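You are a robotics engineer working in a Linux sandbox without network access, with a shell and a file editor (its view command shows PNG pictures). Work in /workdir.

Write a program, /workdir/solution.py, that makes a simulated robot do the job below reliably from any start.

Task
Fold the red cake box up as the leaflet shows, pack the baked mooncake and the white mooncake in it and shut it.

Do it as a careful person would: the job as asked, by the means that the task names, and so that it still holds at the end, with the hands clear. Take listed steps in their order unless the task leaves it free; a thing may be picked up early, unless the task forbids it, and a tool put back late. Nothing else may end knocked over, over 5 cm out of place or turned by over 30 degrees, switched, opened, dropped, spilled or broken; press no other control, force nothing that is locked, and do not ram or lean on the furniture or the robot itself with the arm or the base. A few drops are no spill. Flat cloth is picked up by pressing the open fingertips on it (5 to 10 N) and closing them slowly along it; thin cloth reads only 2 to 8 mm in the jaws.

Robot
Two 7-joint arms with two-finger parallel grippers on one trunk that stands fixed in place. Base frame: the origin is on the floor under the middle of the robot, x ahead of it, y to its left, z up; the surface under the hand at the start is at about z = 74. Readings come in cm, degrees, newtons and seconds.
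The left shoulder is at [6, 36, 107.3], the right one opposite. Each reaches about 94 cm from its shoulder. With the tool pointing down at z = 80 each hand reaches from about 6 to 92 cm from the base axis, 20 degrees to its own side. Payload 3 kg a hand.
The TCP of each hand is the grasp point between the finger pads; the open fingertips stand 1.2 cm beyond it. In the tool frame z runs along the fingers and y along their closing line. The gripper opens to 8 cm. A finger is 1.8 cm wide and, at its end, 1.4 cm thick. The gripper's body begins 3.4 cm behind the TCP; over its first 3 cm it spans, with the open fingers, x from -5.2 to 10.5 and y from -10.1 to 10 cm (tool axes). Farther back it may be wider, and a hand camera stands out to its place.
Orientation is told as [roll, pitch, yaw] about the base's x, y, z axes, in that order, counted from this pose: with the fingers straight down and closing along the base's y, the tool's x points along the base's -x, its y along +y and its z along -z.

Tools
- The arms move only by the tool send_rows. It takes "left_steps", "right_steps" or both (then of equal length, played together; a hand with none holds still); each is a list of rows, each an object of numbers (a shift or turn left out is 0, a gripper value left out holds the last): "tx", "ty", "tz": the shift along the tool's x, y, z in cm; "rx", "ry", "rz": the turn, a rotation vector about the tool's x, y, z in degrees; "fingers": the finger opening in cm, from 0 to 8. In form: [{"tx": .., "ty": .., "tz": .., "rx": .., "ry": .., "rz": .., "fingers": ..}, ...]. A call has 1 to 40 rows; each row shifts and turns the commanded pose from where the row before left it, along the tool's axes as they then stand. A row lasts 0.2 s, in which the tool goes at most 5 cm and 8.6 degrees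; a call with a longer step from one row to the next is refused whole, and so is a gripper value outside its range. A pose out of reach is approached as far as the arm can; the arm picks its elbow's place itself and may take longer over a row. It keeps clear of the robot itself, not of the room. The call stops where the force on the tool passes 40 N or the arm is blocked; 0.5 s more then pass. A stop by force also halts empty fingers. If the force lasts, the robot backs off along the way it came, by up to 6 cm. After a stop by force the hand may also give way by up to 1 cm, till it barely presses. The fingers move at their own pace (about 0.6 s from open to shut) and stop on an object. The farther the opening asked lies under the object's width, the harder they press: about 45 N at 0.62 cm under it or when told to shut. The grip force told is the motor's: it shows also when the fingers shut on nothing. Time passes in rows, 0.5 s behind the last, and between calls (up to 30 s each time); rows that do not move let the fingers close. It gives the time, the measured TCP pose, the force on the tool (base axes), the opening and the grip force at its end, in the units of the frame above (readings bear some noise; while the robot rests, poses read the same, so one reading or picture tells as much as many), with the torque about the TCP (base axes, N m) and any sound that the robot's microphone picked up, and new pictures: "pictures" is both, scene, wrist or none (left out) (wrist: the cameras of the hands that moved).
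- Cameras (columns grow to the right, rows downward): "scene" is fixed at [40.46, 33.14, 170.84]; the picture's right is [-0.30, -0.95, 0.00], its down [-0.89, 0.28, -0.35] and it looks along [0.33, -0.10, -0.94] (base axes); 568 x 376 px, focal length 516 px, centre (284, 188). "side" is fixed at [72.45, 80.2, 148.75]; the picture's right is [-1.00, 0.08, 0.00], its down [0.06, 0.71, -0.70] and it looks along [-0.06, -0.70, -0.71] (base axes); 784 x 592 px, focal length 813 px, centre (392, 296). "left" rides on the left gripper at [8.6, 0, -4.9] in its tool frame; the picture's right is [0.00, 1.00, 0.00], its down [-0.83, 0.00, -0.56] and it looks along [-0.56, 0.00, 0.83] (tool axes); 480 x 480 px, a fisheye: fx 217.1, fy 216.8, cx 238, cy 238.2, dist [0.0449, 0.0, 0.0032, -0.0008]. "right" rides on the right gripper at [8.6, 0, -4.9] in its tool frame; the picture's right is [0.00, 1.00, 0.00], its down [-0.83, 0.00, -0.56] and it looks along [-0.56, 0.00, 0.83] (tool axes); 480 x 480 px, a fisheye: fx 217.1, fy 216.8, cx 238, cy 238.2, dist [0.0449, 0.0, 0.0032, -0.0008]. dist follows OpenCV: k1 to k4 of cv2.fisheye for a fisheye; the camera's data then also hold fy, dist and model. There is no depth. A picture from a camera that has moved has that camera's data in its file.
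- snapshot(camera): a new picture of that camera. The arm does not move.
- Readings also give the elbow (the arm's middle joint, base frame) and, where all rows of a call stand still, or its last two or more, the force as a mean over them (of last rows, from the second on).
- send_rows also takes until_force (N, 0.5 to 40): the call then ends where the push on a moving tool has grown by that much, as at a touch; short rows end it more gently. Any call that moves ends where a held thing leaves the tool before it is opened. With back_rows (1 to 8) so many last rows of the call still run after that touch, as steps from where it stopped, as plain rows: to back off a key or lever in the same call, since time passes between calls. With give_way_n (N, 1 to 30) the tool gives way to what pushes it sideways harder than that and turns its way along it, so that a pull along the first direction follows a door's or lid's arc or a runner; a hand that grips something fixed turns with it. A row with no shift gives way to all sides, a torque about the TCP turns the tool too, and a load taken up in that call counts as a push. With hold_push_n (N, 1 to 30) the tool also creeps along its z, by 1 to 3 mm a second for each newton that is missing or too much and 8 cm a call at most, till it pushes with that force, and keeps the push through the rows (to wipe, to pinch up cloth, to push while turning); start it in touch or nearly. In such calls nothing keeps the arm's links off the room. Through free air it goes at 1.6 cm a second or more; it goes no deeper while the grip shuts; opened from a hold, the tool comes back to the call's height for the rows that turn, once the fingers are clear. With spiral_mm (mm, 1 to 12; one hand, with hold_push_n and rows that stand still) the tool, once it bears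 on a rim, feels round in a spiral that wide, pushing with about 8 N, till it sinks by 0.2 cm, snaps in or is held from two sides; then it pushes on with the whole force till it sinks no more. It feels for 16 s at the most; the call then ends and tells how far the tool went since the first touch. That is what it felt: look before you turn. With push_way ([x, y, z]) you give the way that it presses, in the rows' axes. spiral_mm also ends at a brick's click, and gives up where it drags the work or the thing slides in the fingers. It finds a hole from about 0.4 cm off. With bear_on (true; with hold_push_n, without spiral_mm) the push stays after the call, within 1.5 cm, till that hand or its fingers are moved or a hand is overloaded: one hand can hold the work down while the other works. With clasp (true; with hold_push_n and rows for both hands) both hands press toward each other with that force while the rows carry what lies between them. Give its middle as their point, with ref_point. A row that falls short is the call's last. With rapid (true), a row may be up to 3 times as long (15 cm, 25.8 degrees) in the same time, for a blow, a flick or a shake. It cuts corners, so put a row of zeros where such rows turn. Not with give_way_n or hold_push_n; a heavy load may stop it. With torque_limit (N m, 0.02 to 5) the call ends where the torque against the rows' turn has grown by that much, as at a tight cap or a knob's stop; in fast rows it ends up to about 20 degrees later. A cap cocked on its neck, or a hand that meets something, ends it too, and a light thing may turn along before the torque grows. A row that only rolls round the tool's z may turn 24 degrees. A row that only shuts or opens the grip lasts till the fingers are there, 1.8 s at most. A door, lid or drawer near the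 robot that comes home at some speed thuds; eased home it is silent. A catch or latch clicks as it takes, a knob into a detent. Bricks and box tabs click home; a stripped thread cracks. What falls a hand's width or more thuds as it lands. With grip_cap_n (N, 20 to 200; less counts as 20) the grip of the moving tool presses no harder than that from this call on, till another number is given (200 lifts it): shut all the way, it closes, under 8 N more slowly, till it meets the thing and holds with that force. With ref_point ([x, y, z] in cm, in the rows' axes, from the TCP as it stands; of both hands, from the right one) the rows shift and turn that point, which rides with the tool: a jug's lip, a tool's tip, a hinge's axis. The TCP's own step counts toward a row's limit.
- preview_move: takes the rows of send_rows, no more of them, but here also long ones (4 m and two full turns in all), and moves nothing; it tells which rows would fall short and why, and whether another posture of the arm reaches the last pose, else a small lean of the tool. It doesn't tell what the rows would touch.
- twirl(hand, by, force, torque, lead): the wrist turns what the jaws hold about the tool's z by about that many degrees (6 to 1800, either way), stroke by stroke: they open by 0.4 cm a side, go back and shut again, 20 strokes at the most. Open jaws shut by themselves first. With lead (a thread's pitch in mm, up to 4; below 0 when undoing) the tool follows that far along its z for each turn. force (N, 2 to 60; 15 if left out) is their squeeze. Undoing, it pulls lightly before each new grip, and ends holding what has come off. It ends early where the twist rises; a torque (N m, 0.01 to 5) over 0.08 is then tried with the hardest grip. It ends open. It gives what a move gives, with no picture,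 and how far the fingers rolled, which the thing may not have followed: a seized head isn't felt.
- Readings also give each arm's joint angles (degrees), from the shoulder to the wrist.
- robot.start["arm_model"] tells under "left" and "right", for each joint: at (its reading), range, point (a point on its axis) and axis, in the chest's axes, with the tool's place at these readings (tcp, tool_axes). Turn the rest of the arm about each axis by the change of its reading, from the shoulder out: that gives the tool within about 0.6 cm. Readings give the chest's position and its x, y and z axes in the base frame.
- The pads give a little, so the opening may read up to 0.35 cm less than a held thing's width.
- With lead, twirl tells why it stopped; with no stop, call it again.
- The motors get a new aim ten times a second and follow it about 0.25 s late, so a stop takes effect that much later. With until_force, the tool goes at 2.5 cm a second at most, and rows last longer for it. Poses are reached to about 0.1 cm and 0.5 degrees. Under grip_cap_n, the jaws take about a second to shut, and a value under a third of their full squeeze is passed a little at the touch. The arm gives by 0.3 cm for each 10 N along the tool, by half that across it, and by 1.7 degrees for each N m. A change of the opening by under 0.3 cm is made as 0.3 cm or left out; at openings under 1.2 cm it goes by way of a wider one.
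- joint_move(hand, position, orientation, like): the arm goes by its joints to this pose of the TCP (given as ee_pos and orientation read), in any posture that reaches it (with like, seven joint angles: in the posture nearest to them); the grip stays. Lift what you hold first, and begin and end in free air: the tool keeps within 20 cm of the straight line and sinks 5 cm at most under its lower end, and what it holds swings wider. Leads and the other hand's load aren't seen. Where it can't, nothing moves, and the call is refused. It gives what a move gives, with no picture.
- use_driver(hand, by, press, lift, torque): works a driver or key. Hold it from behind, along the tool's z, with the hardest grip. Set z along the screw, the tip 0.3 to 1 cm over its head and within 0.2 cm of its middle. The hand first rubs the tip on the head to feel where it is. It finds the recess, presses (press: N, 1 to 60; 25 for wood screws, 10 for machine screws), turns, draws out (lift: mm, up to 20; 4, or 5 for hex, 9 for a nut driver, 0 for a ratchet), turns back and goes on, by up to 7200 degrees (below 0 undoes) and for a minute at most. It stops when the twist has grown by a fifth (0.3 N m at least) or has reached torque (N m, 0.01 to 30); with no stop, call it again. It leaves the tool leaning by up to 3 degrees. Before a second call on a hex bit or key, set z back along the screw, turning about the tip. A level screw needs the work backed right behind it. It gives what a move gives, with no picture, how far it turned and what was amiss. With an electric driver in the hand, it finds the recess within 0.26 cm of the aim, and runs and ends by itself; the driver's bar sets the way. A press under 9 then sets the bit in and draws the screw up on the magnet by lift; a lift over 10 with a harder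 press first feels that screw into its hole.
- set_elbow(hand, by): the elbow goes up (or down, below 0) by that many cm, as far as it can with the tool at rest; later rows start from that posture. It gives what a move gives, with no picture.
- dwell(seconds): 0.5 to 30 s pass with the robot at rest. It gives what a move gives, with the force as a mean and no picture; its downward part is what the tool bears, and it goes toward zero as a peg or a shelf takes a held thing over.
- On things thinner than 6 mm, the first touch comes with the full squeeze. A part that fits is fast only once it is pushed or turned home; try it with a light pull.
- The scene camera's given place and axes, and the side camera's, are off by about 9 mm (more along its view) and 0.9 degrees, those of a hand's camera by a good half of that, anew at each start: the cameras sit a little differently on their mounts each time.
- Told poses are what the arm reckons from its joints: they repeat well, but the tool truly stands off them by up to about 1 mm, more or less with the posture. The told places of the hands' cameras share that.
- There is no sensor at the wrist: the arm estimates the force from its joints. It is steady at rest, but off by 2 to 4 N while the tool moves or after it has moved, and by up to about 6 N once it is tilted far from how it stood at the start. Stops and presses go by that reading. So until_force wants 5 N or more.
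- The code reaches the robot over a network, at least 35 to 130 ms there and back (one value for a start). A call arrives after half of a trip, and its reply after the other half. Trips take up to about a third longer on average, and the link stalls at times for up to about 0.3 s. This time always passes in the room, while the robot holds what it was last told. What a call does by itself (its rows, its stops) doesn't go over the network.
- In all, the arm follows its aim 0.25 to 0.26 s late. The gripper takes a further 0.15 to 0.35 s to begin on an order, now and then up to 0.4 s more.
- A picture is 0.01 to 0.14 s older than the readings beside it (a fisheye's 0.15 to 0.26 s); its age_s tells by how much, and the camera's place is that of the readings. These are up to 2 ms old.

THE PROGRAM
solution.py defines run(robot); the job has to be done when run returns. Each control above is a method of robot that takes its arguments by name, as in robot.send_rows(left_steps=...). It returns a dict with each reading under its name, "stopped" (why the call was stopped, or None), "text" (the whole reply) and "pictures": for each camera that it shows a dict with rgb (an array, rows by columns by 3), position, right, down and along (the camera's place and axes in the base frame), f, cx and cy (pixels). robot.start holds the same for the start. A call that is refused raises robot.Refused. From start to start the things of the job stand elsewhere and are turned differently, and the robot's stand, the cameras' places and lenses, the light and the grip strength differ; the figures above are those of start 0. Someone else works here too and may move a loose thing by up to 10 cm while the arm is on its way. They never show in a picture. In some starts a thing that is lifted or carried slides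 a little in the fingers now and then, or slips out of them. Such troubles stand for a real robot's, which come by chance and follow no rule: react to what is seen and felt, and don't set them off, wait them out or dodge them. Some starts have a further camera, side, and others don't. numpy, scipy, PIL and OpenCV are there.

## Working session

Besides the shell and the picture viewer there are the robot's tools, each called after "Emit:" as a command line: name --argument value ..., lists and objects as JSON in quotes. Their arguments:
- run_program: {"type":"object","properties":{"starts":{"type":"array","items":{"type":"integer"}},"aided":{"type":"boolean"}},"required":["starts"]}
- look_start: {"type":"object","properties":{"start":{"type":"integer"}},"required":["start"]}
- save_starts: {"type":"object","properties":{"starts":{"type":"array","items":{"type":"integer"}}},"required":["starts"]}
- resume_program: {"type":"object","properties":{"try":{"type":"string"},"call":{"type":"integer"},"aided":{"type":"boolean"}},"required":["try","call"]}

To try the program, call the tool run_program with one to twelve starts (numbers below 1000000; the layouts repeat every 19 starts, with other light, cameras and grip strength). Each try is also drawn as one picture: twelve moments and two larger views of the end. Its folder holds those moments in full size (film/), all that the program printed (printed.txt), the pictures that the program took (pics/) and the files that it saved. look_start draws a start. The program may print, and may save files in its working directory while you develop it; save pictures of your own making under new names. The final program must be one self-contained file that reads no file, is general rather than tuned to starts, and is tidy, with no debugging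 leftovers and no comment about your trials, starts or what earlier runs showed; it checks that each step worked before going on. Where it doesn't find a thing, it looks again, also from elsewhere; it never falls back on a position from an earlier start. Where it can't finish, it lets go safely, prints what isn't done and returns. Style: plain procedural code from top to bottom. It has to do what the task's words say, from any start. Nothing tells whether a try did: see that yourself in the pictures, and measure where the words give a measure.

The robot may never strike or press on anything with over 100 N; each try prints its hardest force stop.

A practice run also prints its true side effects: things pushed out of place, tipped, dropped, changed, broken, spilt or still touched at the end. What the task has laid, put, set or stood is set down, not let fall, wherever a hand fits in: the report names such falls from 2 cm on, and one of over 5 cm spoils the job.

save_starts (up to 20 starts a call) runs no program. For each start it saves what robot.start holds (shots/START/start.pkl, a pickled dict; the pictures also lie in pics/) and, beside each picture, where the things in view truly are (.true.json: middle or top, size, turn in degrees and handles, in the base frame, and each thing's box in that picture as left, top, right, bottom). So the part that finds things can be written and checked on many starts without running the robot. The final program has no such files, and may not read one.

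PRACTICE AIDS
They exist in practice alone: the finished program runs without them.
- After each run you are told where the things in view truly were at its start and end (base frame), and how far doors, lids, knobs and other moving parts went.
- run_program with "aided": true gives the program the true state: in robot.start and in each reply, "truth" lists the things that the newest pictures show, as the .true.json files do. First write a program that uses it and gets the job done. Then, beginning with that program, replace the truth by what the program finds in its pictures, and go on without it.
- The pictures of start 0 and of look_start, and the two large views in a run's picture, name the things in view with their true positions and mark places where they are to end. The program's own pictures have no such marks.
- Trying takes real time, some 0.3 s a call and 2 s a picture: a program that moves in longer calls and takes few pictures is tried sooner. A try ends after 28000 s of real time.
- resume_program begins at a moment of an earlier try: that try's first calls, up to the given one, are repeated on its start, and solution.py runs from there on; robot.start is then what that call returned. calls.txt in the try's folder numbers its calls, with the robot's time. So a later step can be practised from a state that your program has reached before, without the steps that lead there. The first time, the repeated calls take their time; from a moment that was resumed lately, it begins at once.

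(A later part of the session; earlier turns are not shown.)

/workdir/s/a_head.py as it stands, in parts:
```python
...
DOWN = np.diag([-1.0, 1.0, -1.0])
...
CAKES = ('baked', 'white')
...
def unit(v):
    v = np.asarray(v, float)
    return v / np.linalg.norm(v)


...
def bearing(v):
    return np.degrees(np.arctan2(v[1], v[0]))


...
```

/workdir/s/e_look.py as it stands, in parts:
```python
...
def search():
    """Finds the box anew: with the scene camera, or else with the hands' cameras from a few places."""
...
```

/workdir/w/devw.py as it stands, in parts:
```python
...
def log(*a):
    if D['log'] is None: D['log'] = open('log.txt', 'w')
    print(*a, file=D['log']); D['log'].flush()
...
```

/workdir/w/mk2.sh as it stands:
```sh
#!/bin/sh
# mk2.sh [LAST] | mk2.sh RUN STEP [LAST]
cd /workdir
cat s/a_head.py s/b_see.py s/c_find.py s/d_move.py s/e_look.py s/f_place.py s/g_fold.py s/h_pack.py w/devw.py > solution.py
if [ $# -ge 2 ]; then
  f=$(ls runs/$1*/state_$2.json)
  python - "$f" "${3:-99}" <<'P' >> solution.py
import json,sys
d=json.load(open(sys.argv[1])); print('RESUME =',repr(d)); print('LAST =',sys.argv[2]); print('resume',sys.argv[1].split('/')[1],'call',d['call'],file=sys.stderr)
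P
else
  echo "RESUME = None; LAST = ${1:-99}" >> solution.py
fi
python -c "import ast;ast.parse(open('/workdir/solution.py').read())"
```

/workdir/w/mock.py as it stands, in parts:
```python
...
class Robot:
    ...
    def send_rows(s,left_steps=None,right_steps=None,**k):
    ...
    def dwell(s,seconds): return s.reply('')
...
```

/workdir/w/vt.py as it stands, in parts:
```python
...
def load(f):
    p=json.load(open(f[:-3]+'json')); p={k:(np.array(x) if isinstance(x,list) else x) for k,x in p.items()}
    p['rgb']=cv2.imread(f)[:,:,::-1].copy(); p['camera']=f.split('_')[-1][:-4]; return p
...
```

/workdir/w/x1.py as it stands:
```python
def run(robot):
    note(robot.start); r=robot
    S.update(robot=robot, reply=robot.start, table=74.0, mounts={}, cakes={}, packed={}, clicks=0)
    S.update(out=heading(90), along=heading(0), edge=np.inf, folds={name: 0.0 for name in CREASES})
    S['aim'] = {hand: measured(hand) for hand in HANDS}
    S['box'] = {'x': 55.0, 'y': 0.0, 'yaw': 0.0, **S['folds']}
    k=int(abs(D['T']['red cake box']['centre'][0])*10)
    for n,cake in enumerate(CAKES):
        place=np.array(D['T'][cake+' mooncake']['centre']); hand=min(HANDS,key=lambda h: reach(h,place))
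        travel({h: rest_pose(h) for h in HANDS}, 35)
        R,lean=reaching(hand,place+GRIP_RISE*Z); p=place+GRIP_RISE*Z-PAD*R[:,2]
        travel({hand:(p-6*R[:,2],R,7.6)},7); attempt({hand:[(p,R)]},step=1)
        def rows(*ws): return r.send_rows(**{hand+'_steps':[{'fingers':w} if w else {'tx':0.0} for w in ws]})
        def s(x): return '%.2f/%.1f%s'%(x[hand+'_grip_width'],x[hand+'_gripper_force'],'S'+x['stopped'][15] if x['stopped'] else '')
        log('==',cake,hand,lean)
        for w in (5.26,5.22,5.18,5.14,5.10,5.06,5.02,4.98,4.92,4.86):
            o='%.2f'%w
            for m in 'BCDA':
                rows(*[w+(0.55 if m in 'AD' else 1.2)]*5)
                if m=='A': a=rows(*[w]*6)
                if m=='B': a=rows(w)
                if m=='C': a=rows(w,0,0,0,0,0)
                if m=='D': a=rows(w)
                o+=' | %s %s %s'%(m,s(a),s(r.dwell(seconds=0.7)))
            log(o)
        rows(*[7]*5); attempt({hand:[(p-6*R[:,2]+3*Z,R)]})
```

Emit:
run_program --starts '[1,13]' --aided true

```text
start 1: the program ran to its end; ended at 418 s after 255 calls; force stops 0; side effects: none; picture: runs/049_start1/film.png
truly, at the start (base frame, cm): red cake box middle [54.7, -5.1, 74.1], turned 52.0 degrees; baked mooncake middle [89.3, -16.1, 76.1], turned -21.0 degrees; red cake box inside top [54.6, -5.0, 74.3], turned 52.0 degrees; white mooncake middle [82.5, -10.1, 76.1], turned -21.0 degrees; red cake box left front ear middle [55.3, -19.5, 74.1], turned to -0.0 degrees (shut 90.0, open 0.0); cake box leaflet middle [70.7, -37.2, 87.3], turned 175.0 degrees; red cake box left side middle [47.9, -13.8, 74.1], turned to -0.0 degrees (shut 90.0, open 0.0); red cake box right back ear middle [54.4, 9.2, 74.1], turned to 0.0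 degrees (shut 90.0, open 0.0); red cake box right lid wing middle [46.7, 13.8, 74.1], turned to 0.0 degrees (shut 90.0, open 0.0); red cake box right side middle [61.5, 3.6, 74.1], turned to 0.0 degrees (shut 90.0, open 0.0); red cake box left back ear middle [40.8, -8.3, 74.1], turned to 0.0 degrees (shut 90.0, open 0.0); red cake box front wall middle [61.9, -10.7, 74.1], turned to -0.0 degrees (shut 90.0, open 0.0); red cake box wall top middle [64.1, -12.4, 74.1], turned to -0.0 degrees (shut 90.0, open 0.0); red cake box inner wall middle [66.2, -14.0, 74.1], turned to -0.0 degrees (shut 90.0, open 0.0); red cake box back wall middle [47.6, 0.5, 74.1], turned to -0.0 degrees (shut 90.0, open 0.0); red cake box right front ear middle [68.8, -2.0, 74.1], turned to -0.0 degrees (shut 90.0, open 0.0)
truly, at the end (base frame, cm): red cake box middle [54.7, -5.1, 74.1], turned 52.0 degrees; baked mooncake middle [89.4, -16.2, 76.1], turned -22.0 degrees; red cake box inside top [54.6, -5.0, 74.3], turned 52.0 degrees; white mooncake middle [82.6, -10.1, 76.1], turned -25.0 degrees; cake board middle [85.9, -13.1, 74.4], turned 49.0 degrees; red cake box right front ear middle [68.8, -2.0, 74.1], turned to -0.0 degrees (shut 90.0, open 0.0); red cake box inner wall middle [66.2, -14.0, 74.1], turned to -0.0 degrees (shut 90.0, open 0.0); red cake box wall top middle [64.1, -12.4, 74.1], turned to -0.0 degrees (shut 90.0, open 0.0); red cake box front wall middle [61.9, -10.7, 74.1], turned to -0.0 degrees (shut 90.0, open 0.0); red cake box right side middle [61.5, 3.6, 74.1], turned to 0.0 degrees (shut 90.0, open 0.0); cake box leaflet middle [70.7, -37.2, 87.3], turned 175.0 degrees; red cake box left front ear middle [55.3, -19.5, 74.1], turned to -0.0 degrees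 (shut 90.0, open 0.0); red cake box right back ear middle [54.4, 9.2, 74.1], turned to 0.0 degrees (shut 90.0, open 0.0); red cake box left side middle [47.9, -13.8, 74.1], turned to -0.0 degrees (shut 90.0, open 0.0); red cake box back wall middle [47.6, 0.5, 74.1], turned to -0.0 degrees (shut 90.0, open 0.0); red cake box left back ear middle [40.8, -8.3, 74.1], turned to 0.0 degrees (shut 90.0, open 0.0)
truly, parts that move: red cake box left front ear turns from 90 (shut) to 0 (open) degrees: -0 at the start, -0 to -0 on the way, -0 at the end; red cake box left side turns from 90 (shut) to 0 (open) degrees: -0 at the start, -0 to -0 on the way, -0 at the end; red cake box right back ear turns from 90 (shut) to 0 (open) degrees: 0 at the start, 0 to 0 on the way, 0 at the end; red cake box right lid wing turns from 90 (shut) to 0 (open) degrees: 0 at the start, 0 to 0 on the way, 0 at the end; red cake box right side turns from 90 (shut) to 0 (open) degrees: 0 at the start, 0 to 0 on the way, 0 at the end; red cake box left back ear turns from 90 (shut) to 0 (open) degrees: 0 at the start, 0 to 0 on the way, 0 at the end; red cake box front wall turns from 90 (shut) to 0 (open) degrees: -0 at the start, -0 to -0 on the way, -0 at the end; red cake box wall top turns from 90 (shut) to 0 (open) degrees: -0 at the start, -0 to -0 on the way, -0 at the end

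start 13: the program ran to its end; ended at 426 s after 255 calls; force stops 0; side effects: baked cake broken; white cake broken; picture: runs/049_start13/film.png
truly, at the start (base frame, cm): red cake box middle [49.4, -31.2, 74.1], turned 94.0 degrees; baked mooncake middle [90.2, -31.5, 76.1], turned 7.0 degrees; red cake box inside top [49.2, -31.2, 74.3], turned 94.0 degrees; white mooncake middle [81.4, -29.5, 76.1], turned 7.0 degrees; red cake box back wall middle [40.3, -31.8, 74.1], turned to -0.0 degrees (shut 90.0, open 0.0); red cake box lid middle [31.8, -32.4, 74.1], turned to -0.0 degrees (shut 90.0, open 0.0); red cake box left lid wing middle [32.2, -42.4, 74.1], turned to 0.0 degrees (shut 90.0, open 0.0); red cake box left back ear middle [41.2, -42.8, 74.1], turned to 0.0 degrees (shut 90.0, open 0.0); red cake box lid flap middle [23.7, -33.0, 74.1], turned to 0.0 degrees (shut 90.0, open 0.0); red cake box right lid wing middle [30.8, -22.5, 74.1], turned to 0.0 degrees (shut 90.0, open 0.0); red cake box left side middle [50.2, -42.2, 74.1], turned to 0.0 degrees (shut 90.0, open 0.0); red cake box right back ear middle [39.6, -20.8, 74.1], turned to 0.0 degrees (shut 90.0, open 0.0); red cake box right side middle [48.6, -20.1, 74.1], turned to 0.0 degrees (shut 90.0, open 0.0); red cake box front wall middle [58.4, -30.5, 74.1], turned to -0.0 degrees (shut 90.0, open 0.0); red cake box left front ear middle [59.4, -41.5, 74.1], turned to -0.0 degrees (shut 90.0, open 0.0); red cake box wall top middle [61.2, -30.3, 74.1], turned to -0.0 degrees (shut 90.0, open 0.0)
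truly, at the end (base frame, cm): red cake box middle [49.4, -31.2, 74.1], turned 94.0 degrees; baked mooncake middle [90.3, -31.6, 76.1], turned 9.0 degrees; red cake box inside top [49.2, -31.2, 74.3], turned 94.0 degrees; white mooncake middle [81.6, -29.7, 76.1], turned 11.0 degrees; cake board middle [85.8, -30.5, 74.4], turned 77.0 degrees; red cake box inner wall middle [63.8, -30.1, 74.1], turned to -0.0 degrees (shut 90.0, open 0.0); red cake box wall top middle [61.2, -30.3, 74.1], turned to -0.0 degrees (shut 90.0, open 0.0); red cake box front wall middle [58.4, -30.5, 74.1], turned to -0.0 degrees (shut 90.0, open 0.0); red cake box left front ear middle [59.4, -41.5, 74.1], turned to -0.0 degrees (shut 90.0, open 0.0); red cake box right front ear middle [57.8, -19.5, 74.1], turned to -0.0 degrees (shut 90.0, open 0.0); red cake box left side middle [50.2, -42.2, 74.1], turned to 0.0 degrees (shut 90.0, open 0.0); red cake box right side middle [48.6, -20.1, 74.1], turned to 0.0 degrees (shut 90.0, open 0.0); cake box leaflet middle [56.8, -61.5, 87.3], turned -162.0 degrees; orange t-shirt middle [120.0, -38.1, 74.2], its own corners (two of the hem, then the upper outer ends) [[103.4, -14.9, 74.2], [136.7, -14.9, 74.2], [145.3, -49.6, 74.3], [94.8, -49.6, 74.3]], the middle of its top edge [120.0, -58.3, 74.2], 100% lying open; red cake box back wall middle [40.3, -31.8, 74.1], turned to -0.0 degrees (shut 90.0, open 0.0); red cake box left back ear middle [41.2, -42.8, 74.1], turned to 0.0 degrees (shut 90.0, open 0.0)
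truly, parts that move: red cake box back wall turns from 90 (shut) to 0 (open) degrees: -0 at the start, -0 to -0 on the way, -0 at the end; red cake box lid turns from 90 (shut) to 0 (open) degrees: -0 at the start, -0 to -0 on the way, -0 at the end; red cake box left lid wing turns from 90 (shut) to 0 (open) degrees: 0 at the start, 0 to 0 on the way, 0 at the end; red cake box left back ear turns from 90 (shut) to 0 (open) degrees: 0 at the start, 0 to 0 on the way, 0 at the end; red cake box lid flap turns from 90 (shut) to 0 (open) degrees: 0 at the start, 0 to 0 on the way, 0 at the end; red cake box right lid wing turns from 90 (shut) to 0 (open) degrees: 0 at the start, 0 to 0 on the way, 0 at the end; red cake box left side turns from 90 (shut) to 0 (open) degrees: 0 at the start, 0 to 0 on the way, 0 at the end; red cake box right back ear turns from 90 (shut) to 0 (open) degrees: 0 at the start, 0 to 0 on the way, 0 at the end
```

```bash
cd /workdir; cat runs/049_start*/log.txt
```

```text
== baked right 22
5.26 | B 4.99/15.6S1 4.99/15.1 | C 4.99/15.5S4 4.99/14.7 | D 4.99/15.3S1 4.99/15.7 | A 4.99/15.2S4 4.99/14.4
5.22 | B 5.26/2.6 5.26/2.5 | C 5.26/2.2 5.26/2.4 | D 5.26/2.0 5.26/2.8 | A 5.26/2.3 5.26/2.7
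5.18 | B 5.26/2.5 5.26/3.0 | C 5.26/2.3 5.26/2.6 | D 5.26/2.2 5.26/2.4 | A 5.26/2.6 5.26/2.2
5.14 | B 4.95/17.3S1 4.95/17.5 | C 5.26/2.6 5.26/2.2 | D 5.11/20.4S1 4.95/16.8 | A 5.26/2.5 5.26/2.6
5.10 | B 5.23/3.3 5.23/3.5 | C 5.26/2.6 5.26/2.8 | D 5.23/3.5 5.23/3.5 | A 5.26/2.8 5.26/2.8
5.06 | B 5.23/4.0 5.23/3.6 | C 5.19/4.0 5.19/3.7 | D 5.19/4.9 5.19/4.4 | A 5.23/3.3 5.23/3.2
5.02 | B 5.19/5.6 5.19/5.1 | C 5.19/5.1 5.19/4.4 | D 5.19/4.3 5.19/4.7 | A 5.19/4.2 5.19/4.2
4.98 | B 5.19/5.1 5.19/5.0 | C 5.19/4.7 5.19/5.1 | D 5.19/4.7 5.19/5.6 | A 5.19/4.8 5.19/4.8
4.92 | B 5.15/6.4 5.15/5.3 | C 5.15/7.0 5.15/6.1 | D 5.15/6.3 5.15/5.5 | A 5.15/6.7 5.15/6.9
4.86 | B 5.15/6.8 5.15/6.8 | C 5.15/7.0 5.15/6.4 | D 5.11/8.4 5.11/8.3 | A 5.11/8.5 5.11/8.3
== white right 6
5.26 | B 5.19/3.7 5.19/3.1 | C 5.30/1.4 5.30/1.6 | D 4.95/14.8 5.30/0.3 | A 5.26/1.2 5.30/1.3
5.22 | B 5.26/1.9 5.26/1.9 | C 5.26/0.1 5.19/19.7 | D 5.30/1.5 5.30/1.8 | A 5.26/1.3 5.26/2.0
5.18 | B 5.23/1.0 5.23/1.4 | C 5.23/1.9 5.23/1.6 | D 4.91/15.6S1 4.91/15.8 | A 4.91/15.6S2 4.91/15.0
5.14 | B 5.19/2.0 5.19/2.0 | C 5.19/2.3 5.19/2.5 | D 5.19/2.2 5.19/2.5 | A 5.19/2.3 5.19/2.2
5.10 | B 5.19/1.9 5.19/2.2 | C 5.19/2.2 5.19/2.0 | D 5.19/2.4 5.19/1.4 | A 5.19/2.1 5.19/2.3
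5.06 | B 5.19/1.9 5.15/3.1 | C 5.15/3.0 5.15/2.6 | D 5.19/2.1 5.19/2.3 | A 5.19/2.5 5.19/1.9
5.02 | B 5.15/3.8 5.15/3.6 | C 5.15/2.6 5.15/2.8 | D 5.11/5.0 5.03/1.6 | A 5.15/3.2 5.15/2.7
4.98 | B 5.11/4.5 5.11/4.8 | C 5.15/3.0 5.15/3.3 | D 5.11/5.0 5.11/4.6 | A 5.15/3.1 5.15/2.9
4.92 | B 5.07/4.3 5.07/5.2 | C 5.07/4.5 5.07/4.4 | D 5.11/4.6 5.07/5.2 | A 5.07/4.0 5.07/4.3
4.86 | B 5.07/6.1 5.03/4.8 | C 5.07/4.6 5.07/4.9 | D 5.07/6.4 5.03/5.5 | A 5.07/5.1 5.07/4.8
== baked right 18
5.26 | B 5.16/5.5 5.16/5.0 | C 5.16/4.5 5.16/5.1 | D 5.16/4.7 5.16/5.4 | A 5.16/5.2 5.16/5.0
5.22 | B 5.25/2.6 5.25/2.4 | C 5.16/5.6 5.16/5.1 | D 5.16/4.6 5.16/5.2 | A 5.25/3.0 5.25/3.0
5.18 | B 5.22/3.9 5.22/3.3 | C 5.16/5.1S2 5.16/5.0 | D 5.25/2.9 5.25/2.8 | A 5.22/3.1 5.22/3.4
5.14 | B 5.22/3.1 5.22/3.8 | C 5.22/3.6 5.22/3.6 | D 5.19/3.8 5.19/4.3 | A 5.19/3.8 5.19/4.2
5.10 | B 5.19/3.8 5.19/4.1 | C 5.19/4.5 5.19/4.4 | D 5.19/3.7 5.19/3.6 | A 5.19/3.9 5.19/4.3
5.06 | B 5.13/6.5 5.13/6.2 | C 5.16/5.6 5.16/5.8 | D 5.16/5.2 5.16/5.0 | A 4.76/27.2S5 5.02/0.0
5.02 | B 5.02/0.1 5.02/0.0 | C 5.02/0.1 5.02/0.0 | D 5.02/0.0 5.02/0.0 | A 5.02/0.0 5.02/0.0
4.98 | B 5.02/0.1 5.02/0.0 | C 5.02/0.0 5.02/0.0 | D 5.02/0.1 5.02/0.1 | A 5.02/0.0 5.02/0.1
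4.92 | B 4.96/1.6 4.96/0.9 | C 4.81/4.8 4.81/4.7 | D 4.96/0.5 4.96/1.2 | A 4.81/4.7 4.81/5.0
4.86 | B 4.87/3.4 4.90/2.9 | C 4.81/5.2 4.81/5.4 | D 4.81/4.6 4.81/5.1 | A 4.81/5.1 4.81/5.4
== white right 0
5.26 | B 5.16/4.8 5.19/5.3 | C 5.19/5.4 5.19/5.6 | D 5.19/5.3 5.19/4.8 | A 5.16/5.0 5.16/5.3
5.22 | B 5.25/2.6 5.25/3.4 | C 5.19/5.1S3 5.19/5.0 | D 5.25/2.8 5.25/3.1 | A 5.19/5.0S2 5.19/4.7
5.18 | B 5.25/3.3 5.25/2.7 | C 5.22/3.3 5.22/3.4 | D 5.22/3.6 5.22/3.6 | A 5.16/5.5S3 5.16/5.7
5.14 | B 5.16/4.8 5.16/5.8 | C 5.16/6.3S4 5.16/6.2 | D 5.22/3.1 5.22/4.2 | A 5.22/3.3 5.22/4.3
5.10 | B 5.10/13.7 5.10/0.0 | C 5.10/0.2 5.10/0.0 | D 5.10/0.1 5.10/0.1 | A 5.10/0.1 5.10/0.1
5.06 | B 5.10/0.1 5.10/0.0 | C 5.10/0.1 5.10/0.0 | D 5.10/0.0 5.10/0.1 | A 5.10/0.1 5.10/0.0
5.02 | B 5.02/0.3 5.02/1.0 | C 5.02/0.2 5.02/0.5 | D 5.05/0.8 5.05/0.1 | A 5.05/0.1 5.05/0.9
4.98 | B 4.99/1.5 4.99/1.5 | C 4.99/1.1 4.99/0.7 | D 5.02/0.0 5.02/0.0 | A 5.02/0.2 5.02/0.0
4.92 | B 4.93/0.5 4.96/0.7 | C 4.96/0.6 4.96/0.3 | D 4.96/0.3 4.96/0.4 | A 4.96/0.3 4.96/0.6
4.86 | B 4.90/1.3 4.90/1.2 | C 4.76/4.7 4.76/4.9 | D 4.90/1.7 4.90/1.7 | A 4.76/4.9 4.76/4.6
```

```bash
cd /workdir; cat > w/t10.py <<'P'
import re,glob,json
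exec(open('/workdir/s/a_head.py').read())
for run in sorted(glob.glob('/workdir/runs/04[78]_*')):
    try: T=json.load(open(run+'/state_1.json'))['T']
    except: continue
    txt=open(run+'/texts.txt').read().split('--- '); txt={int(t.split('\n')[0]):t for t in txt if t}
    L=open(run+'/log.txt').read().split('\n'); step=0; seen=set()
    for i,l in enumerate(L):
        if l.startswith('#### STEP'): step=int(l.split()[2])
        if 'pinch:' in l and step not in seen:
            seen.add(step); l2=L[i+1]; n=int(l2.split()[0]); h='left' if '|l' in l2 else 'right'
            g=lambda k: np.array(json.loads(re.search(h+'_'+k+r': (.*)',txt[n]).group(1)))
            R=Rot.from_euler('xyz',g('orientation'),degrees=True).as_matrix()@DOWN; t=T[CAKES[step-7]+' mooncake']
            d=np.array(t['centre'])-g('ee_pos'); far=unit(R[:,0]*[1,1,0])
            print(run[-11:],CAKES[step-7],h[0],'lean %2.0f'%np.degrees(np.arccos(-R[2,2])),'cake-tcp far %.2f side %.2f z %.2f'%(d@far,d@R[:,1],d[2]),'yaw %3.0f'%((t['yaw']-bearing(R[:,1]))%180),g('grip_width'),g('gripper_force'))
P
python w/t10.py
```

```text
/047_start0 baked l lean 14 cake-tcp far 0.33 side 0.02 z -0.94 yaw 126 5.26 3.1
047_start13 baked r lean 16 cake-tcp far 0.30 side 0.10 z -0.89 yaw  94 5.25 2.1
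047_start13 white r lean  0 cake-tcp far 0.39 side 0.01 z -0.96 yaw  92 5.28 3.1
/047_start2 baked l lean 30 cake-tcp far 0.33 side 0.02 z -0.83 yaw  32 5.26 2.2
/047_start7 baked r lean 34 cake-tcp far 0.39 side -0.08 z -0.84 yaw  39 5.23 1.6
/047_start7 white l lean 18 cake-tcp far 0.36 side -0.04 z -0.87 yaw  83 5.14 4.8
/048_start0 baked l lean 14 cake-tcp far 0.33 side -0.04 z -0.88 yaw 125 5.26 2.7
/048_start0 white l lean  0 cake-tcp far 0.37 side -0.01 z -0.91 yaw 127 5.26 2.3
048_start12 baked l lean  0 cake-tcp far 0.25 side 0.07 z -0.91 yaw  30 5.28 2.5
048_start12 white l lean  0 cake-tcp far 0.28 side 0.08 z -0.86 yaw  37 5.21 0.1
048_start14 baked r lean 10 cake-tcp far 0.44 side -0.07 z -0.86 yaw 176 5.29 2.0
048_start14 white r lean 26 cake-tcp far 0.54 side -0.07 z -0.83 yaw 171 5.25 1.5
048_start15 baked r lean 44 cake-tcp far 0.44 side -0.10 z -0.78 yaw 171 5.25 2.0
048_start15 white r lean 20 cake-tcp far 0.73 side -0.16 z -0.87 yaw 176 5.27 2.9
048_start18 baked r lean 30 cake-tcp far 0.17 side -0.16 z -0.88 yaw  14 5.23 1.0
048_start18 white l lean 44 cake-tcp far 0.03 side -0.05 z -0.79 yaw  56 5.26 2.6
/048_start2 baked l lean 30 cake-tcp far 0.21 side -0.09 z -0.93 yaw  33 5.26 2.5
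/048_start2 white l lean 44 cake-tcp far 0.33 side -0.09 z -0.87 yaw  38 5.26 0.0
/048_start6 baked r lean 22 cake-tcp far 0.12 side 0.02 z -0.91 yaw   2 5.28 2.4
/048_start6 white r lean 44 cake-tcp far -0.15 side -0.05 z -0.87 yaw 177 5.16 6.5
/048_start8 baked l lean 44 cake-tcp far 0.14 side 0.01 z -0.81 yaw  16 5.21 0.7
/048_start8 white r lean 22 cake-tcp far 0.35 side -0.00 z -0.84 yaw 153 5.25 2.9
```

```bash
cd /workdir; python - <<'P'
s=open('w/x1.py').read()
i=s.index("        for w in (5.26"); j=s.index("        rows(*[7]*5)")
s=s[:i]+'''        w=(5.0,4.9,5.05,5.32)[(k%2)*2+n] if 0 else ASK[n]
        for rep in range(8):
            o=''
            for m in 'FNC':
                cap=20 if m=='C' else 200
                r.send_rows(**{hand+'_steps':[{'fingers':w+(0.55 if m=='N' else 2.2)}]*2},grip_cap_n=cap)
                a=r.send_rows(**{hand+'_steps':[{'fingers':w}]*3},grip_cap_n=cap); b=r.dwell(seconds=1.0)
                o+=' %s %s'%(m,s(a))
                if abs(a[hand+'_gripper_force']-b[hand+'_gripper_force'])>1.5: o+='>'+s(b)
            log('%.2f'%w,o)
            if b[hand+'_gripper_force']<(2.5 if n==0 else 0.6): w-=0.15
'''+s[j:]+'ASK=(5.0,5.3)\n'
open('w/x2.py','w').write(s)
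P
sh w/mk2.sh; cat w/x2.py >> solution.py
```

```text
(no output)
```

Emit:
run_program --starts '[13,6,12]' --aided true

```text
start 13: the program ran to its end; ended at 266 s after 159 calls; force stops 0; side effects: baked cake broken; white cake broken; picture: runs/050_start13/film.png
truly, at the start (base frame, cm): red cake box middle [49.4, -31.2, 74.1], turned 94.0 degrees; baked mooncake middle [90.2, -31.5, 76.1], turned 7.0 degrees; red cake box inside top [49.2, -31.2, 74.3], turned 94.0 degrees; white mooncake middle [81.4, -29.5, 76.1], turned 7.0 degrees; red cake box back wall middle [40.3, -31.8, 74.1], turned to -0.0 degrees (shut 90.0, open 0.0); red cake box lid middle [31.8, -32.4, 74.1], turned to -0.0 degrees (shut 90.0, open 0.0); red cake box left lid wing middle [32.2, -42.4, 74.1], turned to 0.0 degrees (shut 90.0, open 0.0); red cake box left back ear middle [41.2, -42.8, 74.1], turned to 0.0 degrees (shut 90.0, open 0.0); red cake box lid flap middle [23.7, -33.0, 74.1], turned to 0.0 degrees (shut 90.0, open 0.0); red cake box right lid wing middle [30.8, -22.5, 74.1], turned to 0.0 degrees (shut 90.0, open 0.0); red cake box left side middle [50.2, -42.2, 74.1], turned to 0.0 degrees (shut 90.0, open 0.0); red cake box right back ear middle [39.6, -20.8, 74.1], turned to 0.0 degrees (shut 90.0, open 0.0); red cake box right side middle [48.6, -20.1, 74.1], turned to 0.0 degrees (shut 90.0, open 0.0); red cake box front wall middle [58.4, -30.5, 74.1], turned to -0.0 degrees (shut 90.0, open 0.0); red cake box left front ear middle [59.4, -41.5, 74.1], turned to -0.0 degrees (shut 90.0, open 0.0); red cake box wall top middle [61.2, -30.3, 74.1], turned to -0.0 degrees (shut 90.0, open 0.0)
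truly, at the end (base frame, cm): red cake box middle [49.4, -31.2, 74.1], turned 94.0 degrees; baked mooncake middle [90.2, -31.6, 76.1], turned 10.0 degrees; red cake box inside top [49.2, -31.2, 74.3], turned 94.0 degrees; white mooncake middle [81.5, -29.7, 76.1], turned 8.0 degrees; cake board middle [85.8, -30.5, 74.4], turned 77.0 degrees; red cake box inner wall middle [63.8, -30.1, 74.1], turned to -0.0 degrees (shut 90.0, open 0.0); red cake box wall top middle [61.2, -30.3, 74.1], turned to -0.0 degrees (shut 90.0, open 0.0); red cake box front wall middle [58.4, -30.5, 74.1], turned to -0.0 degrees (shut 90.0, open 0.0); red cake box left front ear middle [59.4, -41.5, 74.1], turned to -0.0 degrees (shut 90.0, open 0.0); red cake box right front ear middle [57.8, -19.5, 74.1], turned to -0.0 degrees (shut 90.0, open 0.0); red cake box left side middle [50.2, -42.2, 74.1], turned to 0.0 degrees (shut 90.0, open 0.0); red cake box right side middle [48.6, -20.1, 74.1], turned to 0.0 degrees (shut 90.0, open 0.0); cake box leaflet middle [56.8, -61.5, 87.3], turned -162.0 degrees; orange t-shirt middle [120.0, -38.1, 74.2], its own corners (two of the hem, then the upper outer ends) [[103.4, -14.9, 74.2], [136.7, -14.9, 74.2], [145.3, -49.6, 74.3], [94.8, -49.6, 74.3]], the middle of its top edge [120.0, -58.3, 74.2], 100% lying open; red cake box back wall middle [40.3, -31.8, 74.1], turned to -0.0 degrees (shut 90.0, open 0.0); red cake box left back ear middle [41.2, -42.8, 74.1], turned to 0.0 degrees (shut 90.0, open 0.0)
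truly, parts that move: red cake box back wall turns from 90 (shut) to 0 (open) degrees: -0 at the start, -0 to -0 on the way, -0 at the end; red cake box lid turns from 90 (shut) to 0 (open) degrees: -0 at the start, -0 to -0 on the way, -0 at the end; red cake box left lid wing turns from 90 (shut) to 0 (open) degrees: 0 at the start, 0 to 0 on the way, 0 at the end; red cake box left back ear turns from 90 (shut) to 0 (open) degrees: 0 at the start, 0 to 0 on the way, 0 at the end; red cake box lid flap turns from 90 (shut) to 0 (open) degrees: 0 at the start, 0 to 0 on the way, 0 at the end; red cake box right lid wing turns from 90 (shut) to 0 (open) degrees: 0 at the start, 0 to 0 on the way, 0 at the end; red cake box left side turns from 90 (shut) to 0 (open) degrees: 0 at the start, 0 to 0 on the way, 0 at the end; red cake box right back ear turns from 90 (shut) to 0 (open) degrees: 0 at the start, 0 to 0 on the way, 0 at the end

start 6: the program ran to its end; ended at 262 s after 158 calls; force stops 0; side effects: none; picture: runs/050_start6/film.png
truly, at the start (base frame, cm): red cake box middle [49.7, -12.6, 74.2], turned -78.0 degrees; baked mooncake middle [88.5, -14.0, 76.1], turned -73.0 degrees; red cake box inside top [49.9, -12.5, 74.3], turned -78.0 degrees; white mooncake middle [88.9, -5.0, 76.1], turned -73.0 degrees; cake box leaflet middle [63.2, -40.8, 87.3], turned 168.0 degrees; red cake box right front ear middle [43.1, -25.4, 74.2], turned to -0.0 degrees (shut 90.0, open 0.0); red cake box right side middle [52.1, -23.4, 74.2], turned to 0.0 degrees (shut 90.0, open 0.0); red cake box front wall middle [40.8, -14.5, 74.2], turned to -0.0 degrees (shut 90.0, open 0.0); red cake box right back ear middle [60.9, -21.4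, 74.1], turned to 0.0 degrees (shut 90.0, open 0.0); red cake box wall top middle [38.2, -15.1, 74.2], turned to 0.0 degrees (shut 90.0, open 0.0); red cake box left back ear middle [56.1, 0.2, 74.1], turned to 0.0 degrees (shut 90.0, open 0.0); red cake box inner wall middle [35.5, -15.7, 74.2], turned to 0.0 degrees (shut 90.0, open 0.0); red cake box left lid wing middle [65.0, 1.0, 74.2], turned to 0.0 degrees (shut 90.0, open 0.0); red cake box left side middle [47.3, -1.8, 74.2], turned to 0.0 degrees (shut 90.0, open 0.0); red cake box back wall middle [58.6, -10.6, 74.1], turned to 0.0 degrees (shut 90.0, open 0.0); red cake box right lid wing middle [69.3, -18.5, 74.2], turned to 0.0 degrees (shut 90.0, open 0.0)
truly, at the end (base frame, cm): red cake box middle [49.7, -12.6, 74.2], turned -78.0 degrees; baked mooncake middle [88.4, -14.1, 76.1], turned -72.0 degrees; red cake box inside top [49.9, -12.5, 74.3], turned -78.0 degrees; white mooncake middle [89.0, -5.2, 76.1], turned -73.0 degrees; cake board middle [88.7, -9.5, 74.4], turned -3.0 degrees; red cake box lid flap middle [74.8, -7.0, 74.2], turned to -0.0 degrees (shut 90.0, open 0.0); red cake box lid middle [66.9, -8.8, 74.2], turned to 0.0 degrees (shut 90.0, open 0.0); red cake box right lid wing middle [69.3, -18.5, 74.2], turned to 0.0 degrees (shut 90.0, open 0.0); red cake box left lid wing middle [65.0, 1.0, 74.2], turned to 0.0 degrees (shut 90.0, open 0.0); red cake box back wall middle [58.6, -10.6, 74.1], turned to 0.0 degrees (shut 90.0, open 0.0); red cake box right back ear middle [60.9, -21.4, 74.1], turned to 0.0 degrees (shut 90.0, open 0.0); red cake box left back ear middle [56.1, 0.2, 74.1], turned to 0.0 degrees (shut 90.0, open 0.0); red cake box right side middle [52.1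, -23.4, 74.2], turned to 0.0 degrees (shut 90.0, open 0.0); red cake box left side middle [47.3, -1.8, 74.2], turned to 0.0 degrees (shut 90.0, open 0.0); cake box leaflet middle [63.2, -40.8, 87.3], turned 168.0 degrees; orange t-shirt middle [125.0, -13.1, 74.2], its own corners (two of the hem, then the upper outer ends) [[108.3, 10.1, 74.2], [141.6, 10.1, 74.2], [150.3, -24.6, 74.3], [99.8, -24.6, 74.3]], the middle of its top edge [125.0, -33.3, 74.2], 100% lying open
truly, parts that move: red cake box right front ear turns from 90 (shut) to 0 (open) degrees: -0 at the start, -0 to -0 on the way, -0 at the end; red cake box right side turns from 90 (shut) to 0 (open) degrees: 0 at the start, 0 to 0 on the way, 0 at the end; red cake box front wall turns from 90 (shut) to 0 (open) degrees: -0 at the start, -0 to -0 on the way, -0 at the end; red cake box right back ear turns from 90 (shut) to 0 (open) degrees: 0 at the start, 0 to 0 on the way, 0 at the end; red cake box wall top turns from 90 (shut) to 0 (open) degrees: 0 at the start, 0 to 0 on the way, 0 at the end; red cake box left back ear turns from 90 (shut) to 0 (open) degrees: 0 at the start, 0 to 0 on the way, 0 at the end; red cake box inner wall turns from 90 (shut) to 0 (open) degrees: 0 at the start, 0 to 0 on the way, 0 at the end; red cake box left lid wing turns from 90 (shut) to 0 (open) degrees: 0 at the start, 0 to 0 on the way, 0 at the end

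start 12: the program ran to its end; ended at 258 s after 158 calls; force stops 0; side effects: baked cake broken; white cake broken; picture: runs/050_start12/film.png
truly, at the start (base frame, cm): red cake box middle [54.3, 3.5, 74.1], turned -60.0 degrees; baked mooncake middle [80.3, 39.6, 76.1], turned 123.0 degrees; red cake box inside top [54.4, 3.6, 74.3], turned -60.0 degrees; white mooncake middle [82.4, 30.8, 76.1], turned 123.0 degrees; cake box leaflet middle [81.8, -6.6, 87.3], turned -137.0 degrees; red cake box right side middle [59.8, -6.1, 74.1], turned to 0.0 degrees (shut 90.0, open 0.0); red cake box right back ear middle [67.6, -1.6, 74.1], turned to 0.0 degrees (shut 90.0, open 0.0); red cake box right front ear middle [51.8, -10.7, 74.1], turned to -0.0 degrees (shut 90.0, open 0.0); red cake box right lid wing middle [74.8, 3.8, 74.1], turned to 0.0 degrees (shut 90.0, open 0.0); red cake box left lid wing middle [64.8, 21.1, 74.1], turned to 0.0 degrees (shut 90.0, open 0.0); red cake box back wall middle [62.1, 8.0, 74.1], turned to -0.0 degrees (shut 90.0, open 0.0); red cake box left back ear middle [56.6, 17.5, 74.1], turned to 0.0 degrees (shut 90.0, open 0.0); red cake box front wall middle [46.4, -1.1, 74.1], turned to -0.0 degrees (shut 90.0, open 0.0); red cake box lid middle [69.5, 12.3, 74.1], turned to -0.0 degrees (shut 90.0, open 0.0); cake board middle [81.3, 35.2, 74.4], turned -167.0 degrees; red cake box wall top middle [44.0, -2.4, 74.1], turned to -0.0 degrees (shut 90.0, open 0.0)
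truly, at the end (base frame, cm): red cake box middle [54.3, 3.5, 74.1], turned -60.0 degrees; baked mooncake middle [80.7, 39.8, 76.1], turned 132.0 degrees; red cake box inside top [54.4, 3.6, 74.3], turned -60.0 degrees; white mooncake middle [82.1, 30.9, 76.1], turned 131.0 degrees; cake board middle [81.3, 35.2, 74.4], turned -167.0 degrees; red cake box lid flap middle [76.5, 16.3, 74.1], turned to 0.0 degrees (shut 90.0, open 0.0); red cake box left lid wing middle [64.8, 21.1, 74.1], turned to 0.0 degrees (shut 90.0, open 0.0); red cake box lid middle [69.5, 12.3, 74.1], turned to -0.0 degrees (shut 90.0, open 0.0); red cake box right lid wing middle [74.8, 3.8, 74.1], turned to 0.0 degrees (shut 90.0, open 0.0); red cake box left back ear middle [56.6, 17.5, 74.1], turned to 0.0 degrees (shut 90.0, open 0.0); red cake box back wall middle [62.1, 8.0, 74.1], turned to -0.0 degrees (shut 90.0, open 0.0); cake box leaflet middle [81.8, -6.6, 87.3], turned -137.0 degrees; red cake box right back ear middle [67.6, -1.6, 74.1], turned to 0.0 degrees (shut 90.0, open 0.0); red cake box left side middle [48.7, 13.1, 74.1], turned to 0.0 degrees (shut 90.0, open 0.0); orange t-shirt middle [111.8, 57.9, 74.2], its own corners (two of the hem, then the upper outer ends) [[83.6, 62.5, 74.2], [107.2, 86.1, 74.2], [137.8, 67.6, 74.3], [102.1, 31.9, 74.3]], the middle of its top edge [126.1, 43.6, 74.2], 100% lying open; red cake box right side middle [59.8, -6.1, 74.1], turned to 0.0 degrees (shut 90.0, open 0.0)
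truly, parts that move: red cake box right side turns from 90 (shut) to 0 (open) degrees: 0 at the start, 0 to 0 on the way, 0 at the end; red cake box right back ear turns from 90 (shut) to 0 (open) degrees: 0 at the start, 0 to 0 on the way, 0 at the end; red cake box right front ear turns from 90 (shut) to 0 (open) degrees: -0 at the start, -0 to -0 on the way, -0 at the end; red cake box right lid wing turns from 90 (shut) to 0 (open) degrees: 0 at the start, 0 to 0 on the way, 0 at the end; red cake box left lid wing turns from 90 (shut) to 0 (open) degrees: 0 at the start, 0 to 0 on the way, 0 at the end; red cake box back wall turns from 90 (shut) to 0 (open) degrees: -0 at the start, -0 to -0 on the way, -0 at the end; red cake box left back ear turns from 90 (shut) to 0 (open) degrees: 0 at the start, 0 to 0 on the way, 0 at the end; red cake box front wall turns from 90 (shut) to 0 (open) degrees: -0 at the start, -0 to -0 on the way, -0 at the end
```

```bash
cd /workdir; cat runs/050_start*/log.txt
```

```text
== baked left 0
5.00  F 4.62/23.0S3>5.04/0.1 N 4.87/4.2 C 5.18/0.1
4.85  F 4.87/5.7S3 N 4.87/5.3S3 C 4.48/24.0S3>4.90/1.4
4.70  F 4.38/25.6S3>4.65/0.8 N 4.72/2.6 C 4.34/25.7S3>4.72/1.6
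4.55  F 4.27/26.2S3>5.56/0.0 N 4.55/5.4S3 C 4.55/4.4S3
4.55  F 4.27/26.3S3>4.51/33.9 N 4.23/25.9S3>4.48/34.9 C 4.55/3.4S3
4.55  F 4.23/25.8S3 N 4.23/25.7S3>4.58/2.5 C 4.58/2.9
4.55  F 4.23/26.4S3>4.58/3.0 N 4.23/25.7S2>4.58/2.7 C 4.58/2.3
4.55  F 4.23/26.2S3>4.58/3.4 N 4.20/24.5S2>4.58/1.5 C 4.55/2.1S3
== white left 0
5.30  F 5.32/0.8 N 5.14/4.5 C 5.46/0.1
5.15  F 5.14/4.8S3 N 4.58/16.4S3>5.18/0.1 C 5.14/0.1
5.00  F 4.97/0.6 N 4.97/0.2 C 5.04/0.0
4.85  F 4.87/1.1 N 4.76/4.5 C 4.83/2.7
4.85  F 4.87/1.5 N 4.76/4.7 C 4.87/1.5
4.85  F 4.76/4.6 N 4.76/5.2 C 4.83/2.7
4.85  F 4.87/1.6 N 4.76/5.3 C 4.87/2.3S3
4.85  F 4.87/0.0 N 4.87/0.2 C 4.79/0.2
== baked right 18
5.00  F 5.13/5.6 N 5.10/7.9 C 5.10/7.0
5.00  F 5.13/6.3 N 5.10/7.6 C 5.10/7.6
5.00  F 5.13/5.7 N 4.70/26.9S3>5.05/0.0 C 4.96/0.8
4.85  F 4.78/5.5 N 4.78/4.9 C 4.84/3.1S3
4.85  F 4.90/2.0 N 4.78/5.0 C 4.87/2.1
4.70  F 4.78/4.7 N 4.81/4.7 C 4.73/7.1
4.70  F 4.41/27.1S3>4.73/1.4 N 4.70/0.7 C 4.67/2.2
4.55  F 4.21/25.6S2>4.58/1.7 N 4.44/5.4 C 4.44/4.9
== white right 0
5.30  F 5.31/1.7S3 N 5.34/1.1 C 5.28/2.1
5.30  F 5.31/1.7 N 5.19/4.9 C 5.28/1.9
5.30  F 5.31/1.1 N 5.25/0.0 C 5.45/0.0
5.15  F 5.19/1.0 N 5.02/4.4 C 5.31/0.0
5.00  F 4.55/21.3S3>5.02/0.0 N 5.02/0.1 C 4.96/0.8
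5.00  F 5.05/0.1 N 5.05/0.1 C 4.96/0.4
5.00  F 4.96/0.1 N 4.96/0.0 C 5.16/0.1
4.85  F 4.76/5.5 N 4.76/5.3 C 4.84/2.5
== baked right 22
5.00  F 5.16/5.9 N 5.14/7.5 C 5.12/7.8
5.00  F 5.18/5.8 N 5.16/7.2 C 5.12/7.8
5.00  F 5.18/6.4 N 5.16/7.0 C 5.12/7.4
5.00  F 5.18/5.9 N 5.16/7.0 C 5.12/7.4
5.00  F 5.16/6.2 N 5.16/6.7 C 5.12/7.3
5.00  F 5.18/5.9 N 5.16/6.9 C 5.14/6.8
5.00  F 5.18/5.5 N 5.16/6.9 C 5.12/7.9
5.00  F 5.16/5.7 N 5.14/6.7 C 5.12/7.7
== white right 40
5.30  F 5.32/1.5 N 5.20/5.0 C 5.26/2.8
5.30  F 5.30/1.4 N 5.32/1.4 C 5.28/2.1
5.30  F 5.32/2.0 N 5.20/5.7 C 5.24/3.0
5.30  F 5.30/2.0 N 5.32/1.2 C 5.28/2.4
5.30  F 5.32/1.3 N 5.20/4.4 C 5.26/2.7
5.30  F 5.30/2.6 N 5.32/1.3 C 5.28/2.0
5.30  F 5.32/1.0 N 5.20/4.8 C 5.20/4.7
5.30  F 5.32/1.6 N 5.20/4.8 C 5.26/3.1
```

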